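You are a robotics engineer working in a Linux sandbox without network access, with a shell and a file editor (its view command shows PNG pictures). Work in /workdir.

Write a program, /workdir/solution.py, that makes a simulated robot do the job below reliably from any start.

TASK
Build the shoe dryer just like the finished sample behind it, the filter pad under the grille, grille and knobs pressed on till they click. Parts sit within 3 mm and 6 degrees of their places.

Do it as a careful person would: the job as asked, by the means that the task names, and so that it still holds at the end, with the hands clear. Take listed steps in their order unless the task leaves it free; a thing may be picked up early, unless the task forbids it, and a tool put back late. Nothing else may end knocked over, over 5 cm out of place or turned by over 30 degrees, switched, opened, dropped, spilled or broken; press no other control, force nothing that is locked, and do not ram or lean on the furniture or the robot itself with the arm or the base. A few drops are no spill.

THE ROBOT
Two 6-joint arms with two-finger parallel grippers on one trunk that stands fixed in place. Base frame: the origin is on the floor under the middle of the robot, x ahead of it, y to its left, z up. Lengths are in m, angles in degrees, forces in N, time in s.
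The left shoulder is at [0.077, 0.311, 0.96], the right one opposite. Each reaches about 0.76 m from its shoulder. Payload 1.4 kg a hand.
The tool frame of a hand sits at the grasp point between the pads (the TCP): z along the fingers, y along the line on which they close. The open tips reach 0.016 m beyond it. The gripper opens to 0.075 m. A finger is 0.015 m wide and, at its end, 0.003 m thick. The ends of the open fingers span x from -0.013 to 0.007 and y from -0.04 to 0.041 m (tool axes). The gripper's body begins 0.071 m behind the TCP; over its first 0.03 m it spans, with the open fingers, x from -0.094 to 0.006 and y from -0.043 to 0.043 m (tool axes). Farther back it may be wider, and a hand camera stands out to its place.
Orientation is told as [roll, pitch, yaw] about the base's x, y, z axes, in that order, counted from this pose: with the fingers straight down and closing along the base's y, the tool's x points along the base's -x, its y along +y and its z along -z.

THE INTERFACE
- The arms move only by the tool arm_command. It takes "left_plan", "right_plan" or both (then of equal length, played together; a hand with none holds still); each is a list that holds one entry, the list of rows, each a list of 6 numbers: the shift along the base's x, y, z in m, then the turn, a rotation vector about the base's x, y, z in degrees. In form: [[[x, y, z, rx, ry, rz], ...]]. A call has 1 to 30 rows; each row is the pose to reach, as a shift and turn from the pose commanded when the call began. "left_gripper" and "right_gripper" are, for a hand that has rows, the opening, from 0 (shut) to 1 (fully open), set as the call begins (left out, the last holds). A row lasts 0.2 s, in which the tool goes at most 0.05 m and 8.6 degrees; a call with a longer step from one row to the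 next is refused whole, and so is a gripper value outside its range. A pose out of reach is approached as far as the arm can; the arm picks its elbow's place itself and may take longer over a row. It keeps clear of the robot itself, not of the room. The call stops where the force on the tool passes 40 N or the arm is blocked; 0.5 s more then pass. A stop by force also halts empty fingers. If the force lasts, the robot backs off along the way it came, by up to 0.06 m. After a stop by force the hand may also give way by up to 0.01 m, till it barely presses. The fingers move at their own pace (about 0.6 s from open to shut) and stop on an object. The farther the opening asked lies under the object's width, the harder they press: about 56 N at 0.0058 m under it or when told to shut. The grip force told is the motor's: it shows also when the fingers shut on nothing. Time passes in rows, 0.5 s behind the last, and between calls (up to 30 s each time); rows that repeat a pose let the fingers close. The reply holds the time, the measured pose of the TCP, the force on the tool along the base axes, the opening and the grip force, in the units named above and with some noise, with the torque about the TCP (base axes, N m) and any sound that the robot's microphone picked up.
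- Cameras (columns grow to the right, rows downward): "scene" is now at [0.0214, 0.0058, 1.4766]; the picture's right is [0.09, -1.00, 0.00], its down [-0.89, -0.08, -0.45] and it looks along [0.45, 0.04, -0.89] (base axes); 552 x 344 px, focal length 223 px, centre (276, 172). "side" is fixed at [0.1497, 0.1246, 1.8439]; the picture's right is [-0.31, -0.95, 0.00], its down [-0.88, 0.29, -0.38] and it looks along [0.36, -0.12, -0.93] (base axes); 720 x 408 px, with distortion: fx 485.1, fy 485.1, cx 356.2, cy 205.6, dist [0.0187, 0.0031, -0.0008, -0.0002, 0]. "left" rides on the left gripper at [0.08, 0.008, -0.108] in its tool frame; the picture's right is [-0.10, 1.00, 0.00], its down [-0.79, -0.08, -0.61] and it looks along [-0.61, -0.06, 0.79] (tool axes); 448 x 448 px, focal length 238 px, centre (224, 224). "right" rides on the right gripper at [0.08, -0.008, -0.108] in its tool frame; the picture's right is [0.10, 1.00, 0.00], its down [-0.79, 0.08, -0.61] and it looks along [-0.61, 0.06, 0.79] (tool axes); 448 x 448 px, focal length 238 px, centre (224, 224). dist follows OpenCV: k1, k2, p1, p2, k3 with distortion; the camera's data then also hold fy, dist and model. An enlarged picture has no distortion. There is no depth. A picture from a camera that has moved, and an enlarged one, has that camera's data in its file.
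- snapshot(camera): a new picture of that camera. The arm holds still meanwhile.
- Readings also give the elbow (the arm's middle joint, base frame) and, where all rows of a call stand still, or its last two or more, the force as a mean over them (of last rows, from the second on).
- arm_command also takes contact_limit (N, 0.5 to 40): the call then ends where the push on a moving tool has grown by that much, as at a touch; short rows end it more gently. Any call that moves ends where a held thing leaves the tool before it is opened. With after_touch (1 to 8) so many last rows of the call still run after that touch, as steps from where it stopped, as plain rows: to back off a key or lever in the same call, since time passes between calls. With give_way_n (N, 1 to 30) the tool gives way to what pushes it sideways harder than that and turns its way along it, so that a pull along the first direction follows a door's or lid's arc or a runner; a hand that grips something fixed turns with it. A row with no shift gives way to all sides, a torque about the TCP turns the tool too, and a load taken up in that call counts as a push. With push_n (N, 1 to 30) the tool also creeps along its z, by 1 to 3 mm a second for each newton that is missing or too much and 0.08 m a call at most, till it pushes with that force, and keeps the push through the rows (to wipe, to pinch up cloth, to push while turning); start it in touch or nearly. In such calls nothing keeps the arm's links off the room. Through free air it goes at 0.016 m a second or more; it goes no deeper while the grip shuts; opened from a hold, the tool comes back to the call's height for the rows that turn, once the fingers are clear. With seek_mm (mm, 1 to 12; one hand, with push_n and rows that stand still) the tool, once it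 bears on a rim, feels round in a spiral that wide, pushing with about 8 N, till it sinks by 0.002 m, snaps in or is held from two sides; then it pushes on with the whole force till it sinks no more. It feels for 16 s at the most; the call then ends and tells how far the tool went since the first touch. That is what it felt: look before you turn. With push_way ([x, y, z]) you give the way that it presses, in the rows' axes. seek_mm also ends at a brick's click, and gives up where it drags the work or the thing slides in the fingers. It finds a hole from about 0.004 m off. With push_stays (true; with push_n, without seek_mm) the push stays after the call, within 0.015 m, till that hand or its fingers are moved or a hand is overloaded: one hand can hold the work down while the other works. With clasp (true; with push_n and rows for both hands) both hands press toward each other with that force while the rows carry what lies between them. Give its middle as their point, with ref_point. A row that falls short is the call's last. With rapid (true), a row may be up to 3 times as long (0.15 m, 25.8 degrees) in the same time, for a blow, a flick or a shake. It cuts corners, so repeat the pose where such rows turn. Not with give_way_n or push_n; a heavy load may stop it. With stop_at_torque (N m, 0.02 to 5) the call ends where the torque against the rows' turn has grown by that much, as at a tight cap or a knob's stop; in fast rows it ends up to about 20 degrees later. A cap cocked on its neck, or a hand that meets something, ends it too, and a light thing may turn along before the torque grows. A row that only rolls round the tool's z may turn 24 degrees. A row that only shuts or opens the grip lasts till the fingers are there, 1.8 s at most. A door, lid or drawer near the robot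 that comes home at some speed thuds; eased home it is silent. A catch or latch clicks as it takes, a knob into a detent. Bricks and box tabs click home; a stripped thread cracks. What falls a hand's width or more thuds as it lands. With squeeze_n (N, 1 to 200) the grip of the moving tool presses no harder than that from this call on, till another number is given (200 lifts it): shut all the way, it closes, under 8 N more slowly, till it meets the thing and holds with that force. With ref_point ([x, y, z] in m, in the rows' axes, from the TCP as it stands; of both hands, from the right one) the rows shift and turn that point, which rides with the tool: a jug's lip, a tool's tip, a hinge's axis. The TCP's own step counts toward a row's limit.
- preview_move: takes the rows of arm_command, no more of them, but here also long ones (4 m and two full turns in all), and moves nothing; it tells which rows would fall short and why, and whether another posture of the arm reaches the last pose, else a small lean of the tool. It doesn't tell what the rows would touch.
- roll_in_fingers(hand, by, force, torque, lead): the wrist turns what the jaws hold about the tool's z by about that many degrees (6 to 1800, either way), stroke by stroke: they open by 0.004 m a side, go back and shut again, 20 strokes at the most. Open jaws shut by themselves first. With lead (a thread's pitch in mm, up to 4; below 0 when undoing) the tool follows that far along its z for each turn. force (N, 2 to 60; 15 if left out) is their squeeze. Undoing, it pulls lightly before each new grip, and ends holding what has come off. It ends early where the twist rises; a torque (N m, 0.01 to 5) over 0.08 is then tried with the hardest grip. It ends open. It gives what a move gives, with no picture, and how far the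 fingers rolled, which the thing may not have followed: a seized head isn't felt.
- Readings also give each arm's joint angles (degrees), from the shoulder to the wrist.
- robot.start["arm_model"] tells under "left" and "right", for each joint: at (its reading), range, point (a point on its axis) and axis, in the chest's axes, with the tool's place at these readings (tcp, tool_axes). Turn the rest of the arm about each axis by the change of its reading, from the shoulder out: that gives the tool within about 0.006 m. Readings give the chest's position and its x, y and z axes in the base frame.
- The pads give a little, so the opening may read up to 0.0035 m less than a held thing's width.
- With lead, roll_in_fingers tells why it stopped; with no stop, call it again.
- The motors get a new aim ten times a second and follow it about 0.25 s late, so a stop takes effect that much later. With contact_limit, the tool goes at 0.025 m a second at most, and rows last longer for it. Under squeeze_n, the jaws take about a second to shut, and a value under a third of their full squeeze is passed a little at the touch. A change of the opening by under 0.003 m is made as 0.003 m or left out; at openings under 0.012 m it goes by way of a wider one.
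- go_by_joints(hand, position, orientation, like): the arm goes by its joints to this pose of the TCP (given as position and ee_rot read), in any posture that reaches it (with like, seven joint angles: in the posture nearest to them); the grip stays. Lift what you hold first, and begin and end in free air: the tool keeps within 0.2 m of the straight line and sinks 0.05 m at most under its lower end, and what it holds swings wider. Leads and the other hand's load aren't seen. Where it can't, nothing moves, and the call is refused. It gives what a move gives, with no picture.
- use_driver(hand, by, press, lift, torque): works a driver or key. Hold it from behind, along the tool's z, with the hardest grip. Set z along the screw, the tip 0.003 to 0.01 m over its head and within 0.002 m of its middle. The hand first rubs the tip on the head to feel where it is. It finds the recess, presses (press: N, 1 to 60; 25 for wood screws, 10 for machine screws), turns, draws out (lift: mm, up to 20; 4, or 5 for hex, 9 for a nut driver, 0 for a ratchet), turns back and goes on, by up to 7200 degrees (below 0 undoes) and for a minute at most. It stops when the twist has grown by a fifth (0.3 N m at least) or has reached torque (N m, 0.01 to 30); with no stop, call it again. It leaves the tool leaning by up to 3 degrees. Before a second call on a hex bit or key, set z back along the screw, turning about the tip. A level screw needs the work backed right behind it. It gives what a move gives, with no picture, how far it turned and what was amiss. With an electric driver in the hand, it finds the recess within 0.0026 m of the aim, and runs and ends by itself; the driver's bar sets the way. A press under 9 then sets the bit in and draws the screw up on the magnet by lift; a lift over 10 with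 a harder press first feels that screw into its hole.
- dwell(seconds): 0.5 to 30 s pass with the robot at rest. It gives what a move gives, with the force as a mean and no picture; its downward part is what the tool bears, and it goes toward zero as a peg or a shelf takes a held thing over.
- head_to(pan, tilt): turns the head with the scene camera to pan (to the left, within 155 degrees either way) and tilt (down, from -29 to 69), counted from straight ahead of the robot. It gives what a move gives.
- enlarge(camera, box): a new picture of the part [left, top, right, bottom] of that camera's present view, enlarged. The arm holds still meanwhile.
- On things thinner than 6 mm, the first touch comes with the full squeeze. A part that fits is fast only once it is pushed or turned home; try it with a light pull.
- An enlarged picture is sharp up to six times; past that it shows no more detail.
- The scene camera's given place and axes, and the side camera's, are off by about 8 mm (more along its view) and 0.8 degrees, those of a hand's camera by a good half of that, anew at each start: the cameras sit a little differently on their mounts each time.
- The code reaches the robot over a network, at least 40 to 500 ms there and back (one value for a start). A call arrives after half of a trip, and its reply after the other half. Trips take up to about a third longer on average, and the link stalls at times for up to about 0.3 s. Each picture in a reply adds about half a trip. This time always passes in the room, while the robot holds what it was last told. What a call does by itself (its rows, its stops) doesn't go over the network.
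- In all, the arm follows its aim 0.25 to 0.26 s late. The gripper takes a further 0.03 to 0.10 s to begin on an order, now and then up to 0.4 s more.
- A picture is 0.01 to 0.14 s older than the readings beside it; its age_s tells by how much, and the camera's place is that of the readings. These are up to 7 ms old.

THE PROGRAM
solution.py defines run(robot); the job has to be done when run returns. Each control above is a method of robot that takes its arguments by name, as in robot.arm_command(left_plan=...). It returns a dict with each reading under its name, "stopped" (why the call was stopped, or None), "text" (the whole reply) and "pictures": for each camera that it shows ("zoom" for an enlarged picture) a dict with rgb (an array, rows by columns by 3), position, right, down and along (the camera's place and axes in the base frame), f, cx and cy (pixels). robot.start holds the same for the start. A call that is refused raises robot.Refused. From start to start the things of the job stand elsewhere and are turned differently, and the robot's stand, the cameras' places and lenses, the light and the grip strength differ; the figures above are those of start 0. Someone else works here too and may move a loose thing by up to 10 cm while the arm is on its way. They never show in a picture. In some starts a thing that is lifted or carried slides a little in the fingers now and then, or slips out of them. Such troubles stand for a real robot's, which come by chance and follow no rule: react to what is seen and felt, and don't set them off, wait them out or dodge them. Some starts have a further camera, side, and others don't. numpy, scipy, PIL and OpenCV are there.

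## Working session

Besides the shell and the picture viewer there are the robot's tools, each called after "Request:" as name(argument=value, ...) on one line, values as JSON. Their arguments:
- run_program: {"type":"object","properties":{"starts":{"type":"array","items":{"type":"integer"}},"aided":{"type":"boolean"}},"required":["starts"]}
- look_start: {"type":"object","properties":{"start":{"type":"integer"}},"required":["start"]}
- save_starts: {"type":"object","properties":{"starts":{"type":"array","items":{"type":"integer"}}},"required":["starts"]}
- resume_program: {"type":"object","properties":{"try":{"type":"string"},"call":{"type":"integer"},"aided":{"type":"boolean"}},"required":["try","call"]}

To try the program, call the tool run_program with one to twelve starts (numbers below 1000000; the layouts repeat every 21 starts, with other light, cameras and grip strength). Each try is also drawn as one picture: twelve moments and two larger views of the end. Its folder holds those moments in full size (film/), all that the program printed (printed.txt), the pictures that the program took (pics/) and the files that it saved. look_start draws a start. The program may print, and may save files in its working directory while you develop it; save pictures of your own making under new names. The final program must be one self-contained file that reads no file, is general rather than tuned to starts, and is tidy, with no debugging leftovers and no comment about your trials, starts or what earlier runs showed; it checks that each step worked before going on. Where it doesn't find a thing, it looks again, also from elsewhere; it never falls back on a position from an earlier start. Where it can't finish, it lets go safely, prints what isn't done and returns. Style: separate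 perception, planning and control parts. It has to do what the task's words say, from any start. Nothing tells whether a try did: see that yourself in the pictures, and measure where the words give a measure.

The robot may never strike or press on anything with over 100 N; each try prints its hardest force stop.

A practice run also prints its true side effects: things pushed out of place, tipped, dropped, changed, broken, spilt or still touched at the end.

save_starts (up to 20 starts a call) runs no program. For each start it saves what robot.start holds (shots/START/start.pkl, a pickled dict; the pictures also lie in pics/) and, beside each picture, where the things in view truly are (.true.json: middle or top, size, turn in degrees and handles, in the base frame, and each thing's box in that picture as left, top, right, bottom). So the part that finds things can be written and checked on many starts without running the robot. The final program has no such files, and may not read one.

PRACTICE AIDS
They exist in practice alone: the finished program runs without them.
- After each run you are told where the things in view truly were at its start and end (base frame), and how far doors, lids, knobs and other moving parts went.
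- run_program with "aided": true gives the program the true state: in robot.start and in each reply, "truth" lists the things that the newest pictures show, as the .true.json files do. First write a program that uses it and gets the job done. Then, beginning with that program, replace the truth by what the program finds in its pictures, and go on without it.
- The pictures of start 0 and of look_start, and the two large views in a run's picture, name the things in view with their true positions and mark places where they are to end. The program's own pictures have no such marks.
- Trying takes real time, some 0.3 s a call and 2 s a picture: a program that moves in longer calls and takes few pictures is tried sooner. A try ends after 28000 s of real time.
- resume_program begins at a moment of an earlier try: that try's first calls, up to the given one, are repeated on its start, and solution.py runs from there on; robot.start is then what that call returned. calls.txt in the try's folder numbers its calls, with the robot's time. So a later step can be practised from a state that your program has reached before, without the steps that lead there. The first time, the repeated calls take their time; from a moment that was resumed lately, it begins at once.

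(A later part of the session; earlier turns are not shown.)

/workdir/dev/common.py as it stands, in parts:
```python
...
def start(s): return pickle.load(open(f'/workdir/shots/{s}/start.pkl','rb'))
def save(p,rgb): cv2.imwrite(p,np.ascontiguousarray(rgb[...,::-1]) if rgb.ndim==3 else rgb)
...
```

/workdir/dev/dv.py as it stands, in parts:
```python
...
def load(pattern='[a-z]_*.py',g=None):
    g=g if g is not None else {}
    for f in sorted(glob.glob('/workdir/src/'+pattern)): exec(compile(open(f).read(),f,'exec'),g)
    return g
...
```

```bash
cd /workdir && cat dev/common.py dev/dv.py dev/t2.py dev/t4.py dev/lib0.py dev/lib1.py
```

```text
import json,glob,pickle,numpy as np,cv2
def truth(s):
    seen={}
    for f in glob.glob(f'/workdir/shots/{s}/pics/*.true.json'):
        for t in json.load(open(f))['things']:
            seen[(t['name'],tuple(t.get('centre',t.get('top',[]))))]=t
    return list(seen.values())
def start(s): return pickle.load(open(f'/workdir/shots/{s}/start.pkl','rb'))
def save(p,rgb): cv2.imwrite(p,np.ascontiguousarray(rgb[...,::-1]) if rgb.ndim==3 else rgb)
def montage(ims,cols,size=None):
    if size: ims=[cv2.resize(i,size,interpolation=cv2.INTER_AREA if i.shape[1]>size[0] else cv2.INTER_CUBIC) for i in ims]
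    h=max(i.shape[0] for i in ims);w=max(i.shape[1] for i in ims)
    rows=(len(ims)+cols-1)//cols
    M=np.zeros((rows*h,cols*w,3),np.uint8)
    for k,i in enumerate(ims): M[k//cols*h:k//cols*h+i.shape[0],k%cols*w:k%cols*w+i.shape[1]]=i
    return M
def runlog(n):
    d=glob.glob(f'/workdir/runs/{n:03d}_*')[0]
    return pickle.load(open(glob.glob(d+'/**/log.pkl',recursive=True)[0],'rb'))
def rlog(n,s): return pickle.load(open(f'/workdir/runs/{n:03d}_start{s}/log.pkl','rb'))
import sys,glob,pickle,json
from common import *
def load(pattern='[a-z]_*.py',g=None):
    g=g if g is not None else {}
    for f in sorted(glob.glob('/workdir/src/'+pattern)): exec(compile(open(f).read(),f,'exec'),g)
    return g
load(g=globals())
np.set_printoptions(precision=2,suppress=True,linewidth=170)
def draw(v,items,k=1,col=(0,255,0),im=None):
    im=cv2.resize(v.rgb,None,fx=k,fy=k,interpolation=cv2.INTER_CUBIC) if im is None else im
    for sh,T,*o in items:
        for p in edge_points(sh,T,v,o[0] if o else (),gap=3.5,most=4000).pixels: cv2.circle(im,tuple(((p+.5)*k*16-8).astype(int)),10,col,-1,cv2.LINE_AA,4)
    return im
from dv import *
BASES={0:(.52,.03,-90),3:(.417,.46,-45),1:(.57,-.17,-90),12:(.62,-.12,-90),13:(.57,-.17,-90),16:(.52,-.12,-90),18:(.52,-.12,-90),15:(.52,-.02,-90)}
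RUNS=[(14,0),(14,3),(15,24),(15,1),(15,12),(15,13),(15,15),(15,16),(15,18)]
def mosaic(L):
    p=L[6]['pic'];return View(montage([l['pic']['rgb'] for l in L[2:11]],3),p['f'],(827.5,515.5),camera_pose(p))
def tpose(t):
    c=t['centre'];return shift(c[0],c[1],.74)@rot(2,t['yaw']*DEG)@shift(0,.0105*(t['name']=='shoe nozzle'))
SH={'long duct':duct_shape(134),'short duct':duct_shape(94),'shoe nozzle':shoe_shape(),'mitten nozzle':mitten_shape(),'filter pad':block_shape(60,32,18,2.2),'cedar block':block_shape(16,28,45,1.6),'filter grille':Shape([cuboid(72,44,0,12)]),'heat knob':Shape([cylinder(13.8,0,18)]),'timer knob':Shape([cylinder(13.8,0,18)])}
if __name__=='__main__':
    out=[];ims=[]
    for n,s in RUNS:
        L=rlog(n,s);v=mosaic(L);x,y,a=BASES[s%21];B=shift(x,y,.79)@rot(2,a*DEG)
        F=fit_shape(BASE,B,spread(20,1.5),[v],reaches=(20,14,10,6,4,3,2,1.5));v.T=B@inv(F.T)@v.T
        things=[t for t in L[1]['truth'] if t['name'] in SH];es=[]
        items=[]
        for t in things:
            G=fit_shape(SH[t['name']],tpose(t),spread([6,6,.1],[.1,.1,3]),[v],reaches=(6,4,3,2,1.5));es.append(norm(difference(tpose(t),G.T)[:3])*1000);items.append((t['name'],G.T,G.quality))
        print(s,round(F.quality,2),difference(B,F.T)/spread(1,1),np.round(es,1),np.round([i[2] for i in items],2))
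        out.append((s,v.rgb,v.f,v.centre,v.T,B,items))
        ims.append(v.rgb[330:760,350:1350])
    pickle.dump(out,open('survey.pkl','wb'));save('/workdir/v/a.png',montage(ims[1:],2))
from t2 import *
import time
KINDS={k.name:k for k in (LONG_DUCT,SHORT_DUCT,SHOE,MITTEN,PAD,CEDAR,GRILLE,HEAT_KNOB,TIMER_KNOB)}
if __name__=='__main__':
  for k in KINDS.values(): print(k.name,[inv(r)[:3,2].round(2).tolist() for r in k.rests])
  for s,rgb,f,c,T,B,items in pickle.load(open('survey.pkl','rb')):
    v=View(rgb,f,c,T);t0=time.time()
    top=v.image[grown(silhouette(v,[(Shape([cuboid(240,110,-1,0)]),B)]),-2)>0];w=np.median(top,0);v=View(np.clip(rgb*(w.mean()/w),0,255).astype(np.uint8),f,c,T)
    region=silhouette(v,[(Shape([cuboid(1200,480,-51,-50,0,-10)]),B)])&~silhouette(v,[(BASE,B)])
    F=find_parts(v,[KINDS[i[0]] for i in items],region,[.74],[(BASE,B)])
    print(s,round(time.time()-t0,1),len(F))
    for x in F:
        e=min((norm(middle_of(x.kind.shape,x.T)-middle_of(x.kind.shape,P))*1000,min(norm(difference(x.T@t,P)[3:]) for t in x.kind.twins)/DEG) for n,P,q in items if n==x.kind.name)
        if x.score<.85 or e[0]>3 or (e[1]>4 and x.kind.turns<3): print('    ',x.kind.name,round(x.score,2),round(x.fit.quality,2),np.round(e,1),x.T[:3,3],round(x.T[2,2],2))
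import numpy as np, time, pickle, cv2
from scipy.spatial.transform import Rotation as Rot
np.set_printoptions(precision=4,suppress=True,linewidth=160)
def rx(a): c,s=np.cos(a),np.sin(a); return np.array([[1,0,0],[0,c,-s],[0,s,c]])
def ry(a): c,s=np.cos(a),np.sin(a); return np.array([[c,0,s],[0,1,0],[-s,0,c]])
def rz(a): c,s=np.cos(a),np.sin(a); return np.array([[c,-s,0],[s,c,0],[0,0,1]])
def pose(R=np.eye(3),p=(0,0,0)):
    T=np.eye(4);T[:3,:3]=R;T[:3,3]=p;return T
def inv(T): return pose(T[:3,:3].T,-T[:3,:3].T@T[:3,3])
D=np.radians
R0=np.diag([-1.,1,-1]);RT0=np.array([[0,0,1],[0,1,0],[-1.,0,0]])
SIDE={'left':1,'right':-1}
def fk(h,q):
    a,s,e,w,l,r=q
    A=rz(a);p=np.array([.06,.3*SIDE[h],.96])+A@[.02,0,0]
    p=p+A@ry(s)@[0,0,.264];p=p+A@ry(s+e)@[.245,0,.06]
    B=A@ry(s+e+w);p=p+B@[.074,0,0];R=B@rz(l)@rx(r)@RT0
    return pose(R,p+R@[.044,0,.1663])
def qread(h,j):
    j=D(j);k=SIDE[h];return np.array([-k*j[0],j[1],j[3]-np.pi/2,j[4],k*(j[5]-np.pi/2),-k*j[6]])
def ik(h,T):
    R=T[:3,:3];W=T[:3,3]-R@[.044,0,.1663]-[.06,.3*SIDE[h],.96]
    a=np.arctan2(W[1],W[0]);M=rz(a).T@R@RT0.T
    l=np.arcsin(np.clip(M[1,0],-1,1));p=np.arctan2(-M[2,0],M[0,0]);r=np.arctan2(-M[1,2],M[1,1])
    if p<-np.pi/2:p+=2*np.pi
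    u=np.hypot(W[0],W[1])-.02-.074*np.cos(p);v=W[2]+.074*np.sin(p)
    L1,L2=.264,np.hypot(.245,.06);d=np.hypot(u,v)
    c=(d*d-L1*L1-L2*L2)/(2*L1*L2)
    b=np.arccos(np.clip(c,-1,1));s=np.arctan2(u,v)-np.arctan2(L2*np.sin(b),L1+L2*np.cos(b))
    e=b-np.arctan2(.245,.06)
    return np.array([a,s,e,p-s-e,l,r]),L1+L2-d
def tool(p,heading=0,tilt=0,roll=0):
    return pose(rz(D(heading))@ry(-D(tilt))@R0@rz(D(roll)),p)
CAM={h:pose(np.array([[-.0985*k,.9951,0],[-.786,-.0778*k,-.613],[-.610,-.0604*k,.790]]).T,[.08,.008*k,-.108]) for h,k in SIDE.items()}
def campose(p): return pose(np.array([p['right'],p['down'],p['along']]).T,p['position'])
class Dev:
    def __init__(s,robot):
        s.r=robot;s.last=robot.start;s.cmd={h:s.T(h) for h in SIDE};s.n=0;s.pics={};s.log=[]
        s.pics.update(robot.start.get('pictures',{}))
    def T(s,h): return pose(Rot.from_euler('xyz',s.last[h+'_ee_rot'],degrees=True).as_matrix()@R0,s.last[h+'_position'])
    def q(s,h): return qread(h,s.last[h+'_joint angles'])
    def rows(s,h,Ts,grip=None,**k):
        for i in range(0,len(Ts),30):
            C=s.cmd[h];rows=[[*map(float,T[:3,3]-C[:3,3]),*map(float,Rot.from_matrix(T[:3,:3]@C[:3,:3].T).as_rotvec(degrees=True))] for T in Ts[i:i+30]]
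            a={h+'_plan':[rows]}
            if grip is not None:a[h+'_gripper']=grip
            s.last=s.r.arm_command(**a,**k);s.cmd[h]=Ts[i:i+30][-1]
            if s.last['stopped']: print('STOP',s.last['stopped']);s.cmd[h]=s.T(h);break
        return s.last
    def line(s,h,T,step=.03,ang=6,hold=0,**k):
        C=s.cmd[h];rv=Rot.from_matrix(T[:3,:3]@C[:3,:3].T).as_rotvec()
        n=int(max(1,np.ceil(np.linalg.norm(T[:3,3]-C[:3,3])/step),np.ceil(np.linalg.norm(rv)/D(ang))))
        return s.rows(h,[pose(Rot.from_rotvec(rv*i/n).as_matrix()@C[:3,:3],C[:3,3]+(T[:3,3]-C[:3,3])*i/n) for i in range(1,n+1)]+[T]*hold,**k)
    def jmove(s,h,T,**k):
        q0=ik(h,s.cmd[h])[0];q1,m=ik(h,T)
        if m<0 or abs(q1[3])>D(88) or abs(q1[5])>D(118): print('unreachable',m,np.degrees(q1))
        for n in range(1,200):
            Ts=[fk(h,q0+(q1-q0)*i/n) for i in range(n+1)]
            if all(np.linalg.norm(a[:3,3]-b[:3,3])<.04 and Rot.from_matrix(a[:3,:3]@b[:3,:3].T).magnitude()<D(7.5) for a,b in zip(Ts,Ts[1:])):break
        return s.rows(h,Ts[1:]+Ts[-1:],**k)
    def keep(s,tag,p,r):
        s.log.append(dict(tag=tag,pic={k:p[k] for k in p},read={k:v for k,v in s.last.items() if k not in('pictures','text','truth')},cmd=dict(s.cmd),truth=r.get('truth')))
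    def snap(s,cam,tag=''):
        r=s.r.snapshot(camera=cam);p=r['pictures'][cam];s.pics[cam]=p;s.keep(tag+':'+cam,p,r);return p
    def zoom(s,cam,P,k,tag=''):
        p=s.pics[cam];T=s.T(cam)@CAM[cam] if cam in SIDE else campose(p)
        c=inv(T)@np.r_[P,1];u=p['f']*c[0]/c[2]+p['cx'];v=p['f']*c[1]/c[2]+p['cy']
        H,W=p['rgb'].shape[:2];w,h=W/k/2,H/k/2
        u=np.clip(u,w,W-w);v=np.clip(v,h,H-h)
        r=s.r.enlarge(camera=cam,box=[float(u-w),float(v-h),float(u+w),float(v+h)]);z=r['pictures']['zoom'];s.keep(tag+':'+cam+':z',z,r);return z
    def dump(s): pickle.dump(s.log,open('log.pkl','wb'))
OFF={'left':D([-0.71,-1.3,1.75,-3.49,-0.73,4.5]),'right':D([.31,.18,.3,-.96,.26,-2.59])}
TB=pose(rz(-np.pi/2),[.52,.03,.79])
def sh(x=0,y=0,z=0): return pose(p=[x,y,z])
def cm(h,T): return fk(h,ik(h,T)[0]-OFF[h])
def tr(d,h): return fk(h,ik(h,d.T(h))[0]+OFF[h])
def marg(h,T):
    q,m=ik(h,cm(h,T)) ;m=ik(h,T)[1]
    return min(m*600,88-abs(np.degrees(q[3])),88-abs(np.degrees(q[4])),118-abs(np.degrees(q[5])))
def settle(d,h,T,**k):
    qg=ik(h,cm(h,T))[0];amp=D([.45,.7,.7,.8,.8,.8])
    return d.rows(h,[fk(h,qg+amp*a*(-1)**i) for i,a in enumerate((1.3,1.15,1,.85,.7,.55,.4,.25,0))],**k)
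def rep(d,h,tag):
    L=d.last;print(tag,'t',L['t'],'z',(tr(d,h)[:3,3]*1000).round(1),'F',L[h+'_ft_force'],'w',L[h+'_grip_width'],L[h+'_grip_force'],'stop',L['stopped'],[l for l in L['text'].split('\n') if not l.startswith(('right j','left j','left_','right_','t:','chest','head','truth'))][:4])
def where(d,h,name,near,tag):
    d.snap(h,tag);ts=[t for t in d.log[-1]['truth'] if t['name']==name]
    if not ts: return None
    t=min(ts,key=lambda t:np.linalg.norm(np.array(t['centre'])-near));print('   truth',tag,t['centre'],t['yaw'],t['tilt'],t['foot_top_z']);return t
def pickplace(d,h,name,P,G0,heads,hg,zp,H,tilts=(20,25,30,35,40,45),squeeze=200,show=True,opening=1.):
    for attempt in range(3):
        best=[]
        for hd in heads:
            for sym in(0,180) if name!='shoe nozzle' else (0,):
                for t in tilts:
                    g=tool([0,0,hg],hd,t)@sh(z=-zp);G2=G0@pose(rz(D(sym)))
                    best.append((min(marg(h,sh(z=z)@X@g) for X in(P,G2) for z in(0,.05)) ,hd,sym,t,g,G2))
        m,hd,sym,t,g,G=max(best,key=lambda b:min(b[0],8)-b[3]*.01);print(name,'grasp',m,hd,sym,t)
        d.jmove(h,cm(h,sh(z=.17)@P@g),grip=opening);d.line(h,cm(h,sh(z=.06)@P@g));t=where(d,h,name,P[:3,3],name+' hover')
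        if t is None or np.linalg.norm((np.array(t['centre'])-P[:3,3])[:2])<.012:break
        P=sh(*t['centre'][:2],.74)@pose(rz(D(t['yaw'])))@sh(0,.0105*(name=='shoe nozzle'));d.line(h,sh(z=.1)@d.cmd[h])
    d.line(h,cm(h,sh(z=.004)@P@g),step=.015);settle(d,h,P@g);rep(d,h,'at grasp')
    d.rows(h,[d.cmd[h]]*6,grip=0,squeeze_n=squeeze);rep(d,h,'shut')
    d.line(h,cm(h,sh(z=.17)@P@g));rep(d,h,'lifted');d.snap(h,name+' held')
    if show:
        o='left' if h=='right' else 'right';k=SIDE[h]
        d.jmove(h,tool([.40,.03*k,1.05],-70*k,100));d.jmove(o,tool([.40,-.09*k,1.05],70*k,85));d.snap(o,name+' under')
        c=(tr(d,h)@inv(g))[:3,3];d.zoom(o,c,2.2,name+' under')
        d.jmove(o,tool([.27,-.46*k,.975]))
    d.jmove(h,cm(h,sh(z=.15)@G@g));return g,G
def align(d,h,name,G,g,z,H):
    T=sh(z=z)@G@g;d.line(h,cm(h,T))
    for i in range(3):
        settle(d,h,T);t=where(d,h,name,G[:3,3],name+' align')
        e=G[:3,3]+[0,0,z+H/2]-t['centre']
        if abs(e).max()<.00075:break
        T=sh(*e*.9)@T
    return T
def resync(d,h):
    e=(d.T(h)-d.cmd[h])[:3,3]*1000;T=d.cmd[h];t0=d.last['t']
    d.last=d.r.go_by_joints(hand=h,position=T[:3,3].tolist(),orientation=Rot.from_matrix(T[:3,:3]@R0.T).as_euler('xyz',degrees=True).tolist())
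    print('resync',e.round(1),((d.T(h)-T)[:3,3]*1000).round(1),'dt',d.last['t']-t0)
AMP=D([.45,.7,.7,.8,.8,.8])
def resync(d,h):
    T=d.cmd[h];q=ik(h,T)[0];d.rows(h,[fk(h,q+AMP*a*(-1)**i) for i,a in enumerate((1.3,1.15,1,.85,.7,.55,.4,.25,0))])
    e=(d.T(h)-T)[:3,3]*1000;print('resync',e.round(1),Rot.from_matrix(d.T(h)[:3,:3]@T[:3,:3].T).as_rotvec(degrees=True).round(1))
    if np.linalg.norm(e)>4: d.cmd[h]=d.T(h)
def wiggle(d,h,T,z0,z1,n,a=1.):
    return d.rows(h,[fk(h,ik(h,cm(h,sh(z=z0+(z1-z0)*min(1,(i+1)/(n-1)))@T))[0]+AMP*a*(-1)**i*(i<n-1)) for i in range(n)])
```

View /workdir/start0/pics/000_scene.png

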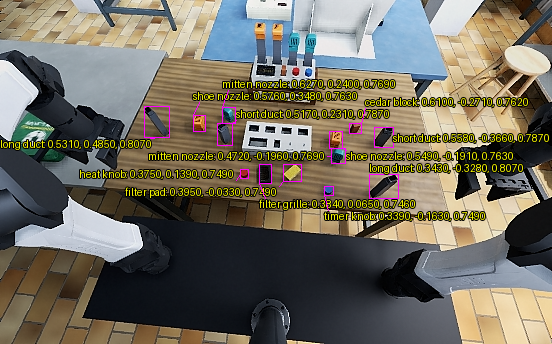

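```bash
cd /workdir && cat dev/e8.py dev/m9.py dev/m10.py dev/k2.py dev/k3.py; cat shots/0/pics/000_scene.true.json | python3 -c "
import json,sys
for t in json.load(sys.stdin)['things']: print(t)"; cd dev; python3 -c "
from common import *
s=start(0);print(s.keys());print(s['text'][:3000]);print(s['arm_model'])"
```

```text
def run(robot):
    d=Dev(robot)
    for h,k in SIDE.items(): d.jmove(h,fk(h,D([140*k,5,5,70,0,0])))
    C=np.mean([t['centre'] for t in robot.start['truth']],0)
    d.snap('scene','first')
    r=robot.head_to(pan=float(np.degrees(np.arctan2(C[1],C[0]))),tilt=56.)
    d.snap('scene','wide')
    for j in range(3):
        for i in range(3):
            r=robot.enlarge(camera='scene',box=[184*i,344/3*j,184*(i+1),344/3*(j+1)]);d.keep(f'tile{j}{i}',r['pictures']['zoom'],r)
    d.dump()
from m4 import *
from scipy.optimize import least_squares
L=runlog(8)
C=CAM['right']@twist(np.array([1.9,-1.6,-3.,-4.2,-2.5,-2.8])*[1e-3,1e-3,1e-3,D(.1),D(.1),D(.1)])
print(C[:3,3])
obs=[(View(l['pic'],C),l['read']['right_grip_width']*1000) for l in L if l['tag'].startswith('own') and l['tag'].endswith(':z')]
pts={'front':[(260,83),(183,85),(236,83),(202,82)],'back':[(265,150),(161,150),None,(189,144)],'kink':[(125,214),(297,230),(131,215),(302,233)]}
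for k,uv in pts.items():
    def res(x):
        return np.ravel([v.proj(apply(inv(C),np.array([[x[0],x[3]+s*(w/2+x[1]),x[2]]])*MM))[0]-np.array(p)+.5 for (v,w),s,p in zip(obs,(-1,1,-1,1),uv) if p]+[[x[3]*.1,0]])
    r=least_squares(res,[0,0,0,0]);print(k,r.x,r.fun.round(1))
from m4 import *
from m1 import base
PB={'du': 62.0, 'vb': 30.24, 'sw': 38.29, 'sd': 30.17, 'uw': -70.08, 'vf': -31.35, 'ww': 66.84, 'wd': 38.86, 'uc': -0.04, 'cw': 22.52, 'cd': 34.63, 'zr': 0.36, 'pr': 2.81, 'ph': 11.84, 'vp': -31.38, 'u1': 48.13, 'u2': 98.09, 'W': 249.58, 'Dp': 123.07, 'H': 49.78}
if __name__=='__main__':
    L=runlog(9);cam=kincal();sh=base(PB);TB=pose(rz(-np.pi/2),[.52,.03,.79]);h='right';rows={}
    for l in L:
        v=View(l['pic'],cam(l['pic']));F=fit(sh,TB,[v],[.01]*3+[.02]*3,rads=(6,4,3,2,1.5))
        Ct=TB@inv(F['T'])@v.T;Tr=campose(l['pic'])@inv(CAM[h]);Tt=Tr@CAM[h]@inv(v.T)@Ct@inv(CAM[h])
        rows.setdefault(l['tag'].split(':')[0],[]).append((ik(h,l['cmd'][h])[0],ik(h,Tr)[0],ik(h,Tt)[0],(Tt-Tr)[:3,3]*1000,F['q']))
    np.set_printoptions(precision=2)
    for k,R in rows.items():
        c,r,t,e,q=[np.array(x) for x in zip(*R)]
        if k[0]=='j':
            j=int(k[1]);z=c[4,j];print(k,'cmd ',np.degrees(c[:,j]-z));print('   read',np.degrees(r[:,j]-z));print('   t-r ',np.degrees(t[:,j]-r[:,j]))
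        else: print(k,e.T)
from common import *
from vis0 import *
def J(h,q):
    T=fk(h,q);return np.array([np.r_[(fk(h,q+e)-T)[:3,3],Rot.from_matrix(fk(h,q+e)[:3,:3]@T[:3,:3].T).as_rotvec()]/1e-6 for e in np.eye(6)*1e-6]).T
h='right';X=[];Y=[];Q=[]
for n in (6,7,9,13):
    for l in runlog(n):
        if not l['tag'].split(':')[1]==h or 'right_ft_force' not in l['read']: continue
        if n==13 and 'mitten nozzle left' in l['tag']: continue
        q=ik(h,campose(l['pic'])@inv(CAM[h]))[0];qc,m=ik(h,l['cmd'][h])
        if m<0.002 or abs(qc-q).max()>.2: continue
        X.append(qc-q);Y.append(-J(h,q).T@np.r_[l['read']['right_ft_force'],l['read']['right_ft_torque']]);Q.append(q)
X=np.array(X);Y=np.array(Y)
for j in range(6):
    a=np.polyfit(X[:,j],Y[:,j],1);print(j,a.round(2),'res',np.std(Y[:,j]-np.polyval(a,X[:,j])).round(3),'lag pct',np.degrees(np.percentile(X[:,j],[2,10,50,90,98])).round(2))
L=runlog(9)
for j in range(6):
    S=[l for l in L if l['tag'].startswith(f'j{j}')]
    q=np.array([ik(h,campose(l['pic'])@inv(CAM[h]))[0] for l in S]);qc=np.array([ik(h,l['cmd'][h])[0] for l in S])
    print(j,'cmd',np.degrees(qc[:,j]-qc[4,j]).round(2));print('  got',np.degrees(q[:,j]-qc[4,j]).round(2))
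for n in (6,7):
  for l in runlog(n)[:26]:
    q=ik(h,campose(l['pic'])@inv(CAM[h]))[0];qc,m=ik(h,l['cmd'][h]);print(np.degrees(q).round(0),np.degrees(qc-q).round(2))
from common import *
from vis0 import *
h='right';X=[];Y=[];tags=[]
for n in (6,7,9,13):
    for l in runlog(n):
        if not l['tag'].split(':')[1]==h or 'right_ft_force' not in l['read']: continue
        if n==13 and 'mitten nozzle left' in l['tag']: continue
        T=campose(l['pic'])@inv(CAM[h]);C=l['cmd'][h];q=ik(h,T)[0];qc,m=ik(h,C)
        if m<0.002 or abs(qc-q).max()>.2: continue
        e=np.r_[(C-T)[:3,3]*1000,Rot.from_matrix(C[:3,:3]@T[:3,:3].T).as_rotvec(degrees=True)]
        X.append(e);Y.append(np.r_[l['read']['right_ft_force'],l['read']['right_ft_torque']]);tags.append((n,l['tag']))
        if n==13 and ('pushed' in l['tag'] or 'down' in l['tag']) or n==6: 
            print(l['tag'][:18].ljust(18),e.round(1),Y[-1],np.degrees(q-qread(h,l['read']['right_joint angles'])).round(1))
X=np.array(X);Y=np.array(Y)
A=np.linalg.lstsq(np.c_[X,np.ones(len(X))],Y,rcond=None)[0];print(A.T.round(2));print((Y-np.c_[X,np.ones(len(X))]@A).std(0),Y.std(0))
{'name': 'long duct', 'centre': [0.531, 0.485, 0.807], 'size': [0.032, 0.024, 0.134], 'yaw': 52.0, 'tilt': 0, 'foot_top_z': [0.74, 0.874], 'box': [144, 106, 169, 137]}
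{'name': 'long duct', 'centre': [0.343, -0.328, 0.807], 'size': [0.032, 0.024, 0.134], 'yaw': -67.0, 'tilt': 0, 'foot_top_z': [0.74, 0.874], 'box': [369, 174, 398, 198]}
{'name': 'short duct', 'centre': [0.517, 0.231, 0.787], 'size': [0.032, 0.024, 0.094], 'yaw': -39.0, 'tilt': 0, 'foot_top_z': [0.74, 0.834], 'box': [217, 123, 232, 145]}
{'name': 'short duct', 'centre': [0.558, -0.366, 0.787], 'size': [0.032, 0.024, 0.094], 'yaw': 82.0, 'tilt': 0, 'foot_top_z': [0.74, 0.834], 'box': [374, 127, 393, 147]}
{'name': 'shoe nozzle', 'centre': [0.549, -0.191, 0.763], 'size': [0.034, 0.047, 0.046], 'yaw': 82.0, 'tilt': 0, 'foot_top_z': [0.74, 0.786], 'box': [329, 131, 342, 148]}
{'name': 'shoe nozzle', 'centre': [0.576, 0.348, 0.763], 'size': [0.034, 0.047, 0.046], 'yaw': 89.0, 'tilt': 0, 'foot_top_z': [0.74, 0.786], 'box': [193, 115, 205, 131]}
{'name': 'mitten nozzle', 'centre': [0.627, 0.24, 0.769], 'size': [0.042, 0.026, 0.058], 'yaw': 59.0, 'tilt': 0, 'foot_top_z': [0.74, 0.798], 'box': [222, 107, 235, 123]}
{'name': 'mitten nozzle', 'centre': [0.472, -0.196, 0.769], 'size': [0.042, 0.026, 0.058], 'yaw': 73.0, 'tilt': 0, 'foot_top_z': [0.74, 0.798], 'box': [331, 148, 345, 163]}
{'name': 'filter pad', 'centre': [0.395, -0.033, 0.749], 'size': [0.06, 0.032, 0.018], 'yaw': -42.0, 'tilt': 0, 'foot_top_z': [0.74, 0.758], 'box': [283, 164, 301, 181]}
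{'name': 'cedar block', 'centre': [0.61, -0.271, 0.762], 'size': [0.016, 0.028, 0.045], 'yaw': 17.0, 'tilt': 0, 'foot_top_z': [0.74, 0.785], 'box': [349, 123, 361, 133]}
{'name': 'filter grille', 'centre': [0.384, 0.065, 0.746], 'size': [0.072, 0.044, 0.012], 'yaw': -172.0, 'tilt': 0, 'foot_top_z': [0.74, 0.752], 'box': [259, 164, 271, 183]}
{'name': 'heat knob', 'centre': [0.375, 0.139, 0.749], 'size': [0.028, 0.028, 0.018], 'yaw': -58.0, 'tilt': 0, 'foot_top_z': [0.74, 0.758], 'box': [240, 169, 248, 178]}
{'name': 'timer knob', 'centre': [0.339, -0.163, 0.749], 'size': [0.028, 0.028, 0.018], 'yaw': -98.0, 'tilt': 0, 'foot_top_z': [0.74, 0.758], 'box': [324, 186, 333, 195]}
dict_keys(['stopped', 'text', 't', 'left_position', 'left_ee_rot', 'left_ft_force', 'left_ft_torque', 'left_grip_width', 'left_grip_force', 'left_joint angles', 'left_elbow', 'right_position', 'right_ee_rot', 'right_ft_force', 'right_ft_torque', 'right_grip_width', 'right_grip_force', 'right_joint angles', 'right_elbow', 'chest position', 'chest axes', 'head pan, tilt', 'pictures', 'arm_model'])
t: 0.0
left_position: [0.2659, 0.4619, 0.9745]
left_ee_rot: [0.8, -0.2, 0.2]
left_ft_force: [0.5, 0.3, -0.4]
left_ft_torque: [0.05, -0.02, -0.03]
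left_grip_width: 0.0751
left_grip_force: 0.2
left_joint angles: [-32.6, 5.1, 0.0, 100.6, 73.8, 90.6, -32.4]
left_elbow: [0.097, 0.3229, 1.2229]
right_position: [0.2598, -0.4666, 0.9733]
right_ee_rot: [-0.9, 0.1, -0.2]
right_ft_force: [-0.2, -0.9, 0.3]
right_ft_torque: [0.01, -0.04, 0.01]
right_grip_width: 0.0751
right_grip_force: 0.0
right_joint angles: [-33.9, 4.7, 0.0, 101.3, 73.6, 90.8, -33.7]
right_elbow: [0.0939, -0.323, 1.223]
chest position: [-0.0001, 0.0, 0.96]
chest axes: [[1.0, 0.0, 0.0], [0.0, 1.0, 0.0], [0.0, 0.0, 1.0]]
head pan, tilt: [4.9, 63.2]
{'left': {'at': [-32.62, 5.09, 0.0, 100.57, 73.75, 90.63, -32.39], 'range': [[-148.0, 173.0], [-88.0, 118.0], [0.0, 0.0], [2.0, 175.0], [-88.0, 88.0], [2.0, 178.0], [-118.0, 118.0]], 'point': [[0.06, 0.3, -0.0409], [0.0769, 0.3108, 0.0], [0.0769, 0.3108, 0.0], [0.0966, 0.3234, 0.263], [0.3089, 0.4593, 0.2546], [0.3428, 0.481, 0.181], [0.3096, 0.4602, 0.1453]], 'axis': [[0.0, 0.0, -1.0], [-0.5391, 0.8423, 0.0], [0.0, 0.0, 0.0], [-0.5391, 0.8423, 0.0], [-0.5391, 0.8423, 0.0], [0.8422, 0.539, 0.0101], [-0.0026, -0.0148, 0.9999]], 'slides': [False, False, False, False, False, False, False], 'tcp': [0.266, 0.462, 0.0142], 'tool_axes': [[-1.0, -0.004, -0.0026], [-0.004, 0.9999, 0.0148], [0.0026, 0.0148, -0.9999]]}, 'right': {'at': [-33.9, 4.67, 0.0, 101.28, 73.62, 90.82, -33.68], 'range': [[-148.0, 173.0], [-88.0, 118.0], [0.0, 0.0], [2.0, 175.0], [-88.0, 88.0], [2.0, 178.0], [-118.0, 118.0]], 'point': [[0.06, -0.3, -0.0409], [0.0766, -0.3111, 0.0], [0.0766, -0.3111, 0.0], [0.0944, -0.3231, 0.2631], [0.3036, -0.4637, 0.2535], [0.3369, -0.4861, 0.1798], [0.3041, -0.4646, 0.1442]], 'axis': [[0.0, 0.0, 1.0], [0.5578, 0.83, 0.0], [0.0, 0.0, 0.0], [0.5578, 0.83, 0.0], [0.5578, 0.83, 0.0], [-0.83, 0.5578, -0.0077], [-0.0016, -0.0161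, -0.9999]], 'slides': [False, False, False, False, False, False, False], 'tcp': [0.2598, -0.4666, 0.0133], 'tool_axes': [[-1.0, 0.004, 0.0015], [0.0039, 0.9999, -0.0161], [-0.0016, -0.0161, -0.9999]]}}
```

```bash
cd /workdir/dev && python3 -c "
from dv import *
S=pickle.load(open('survey.pkl','rb'))
save('/workdir/v/a.png',S[0][1]);save('/workdir/v/b.png',S[2][1])"
```

```text
(no output)
```

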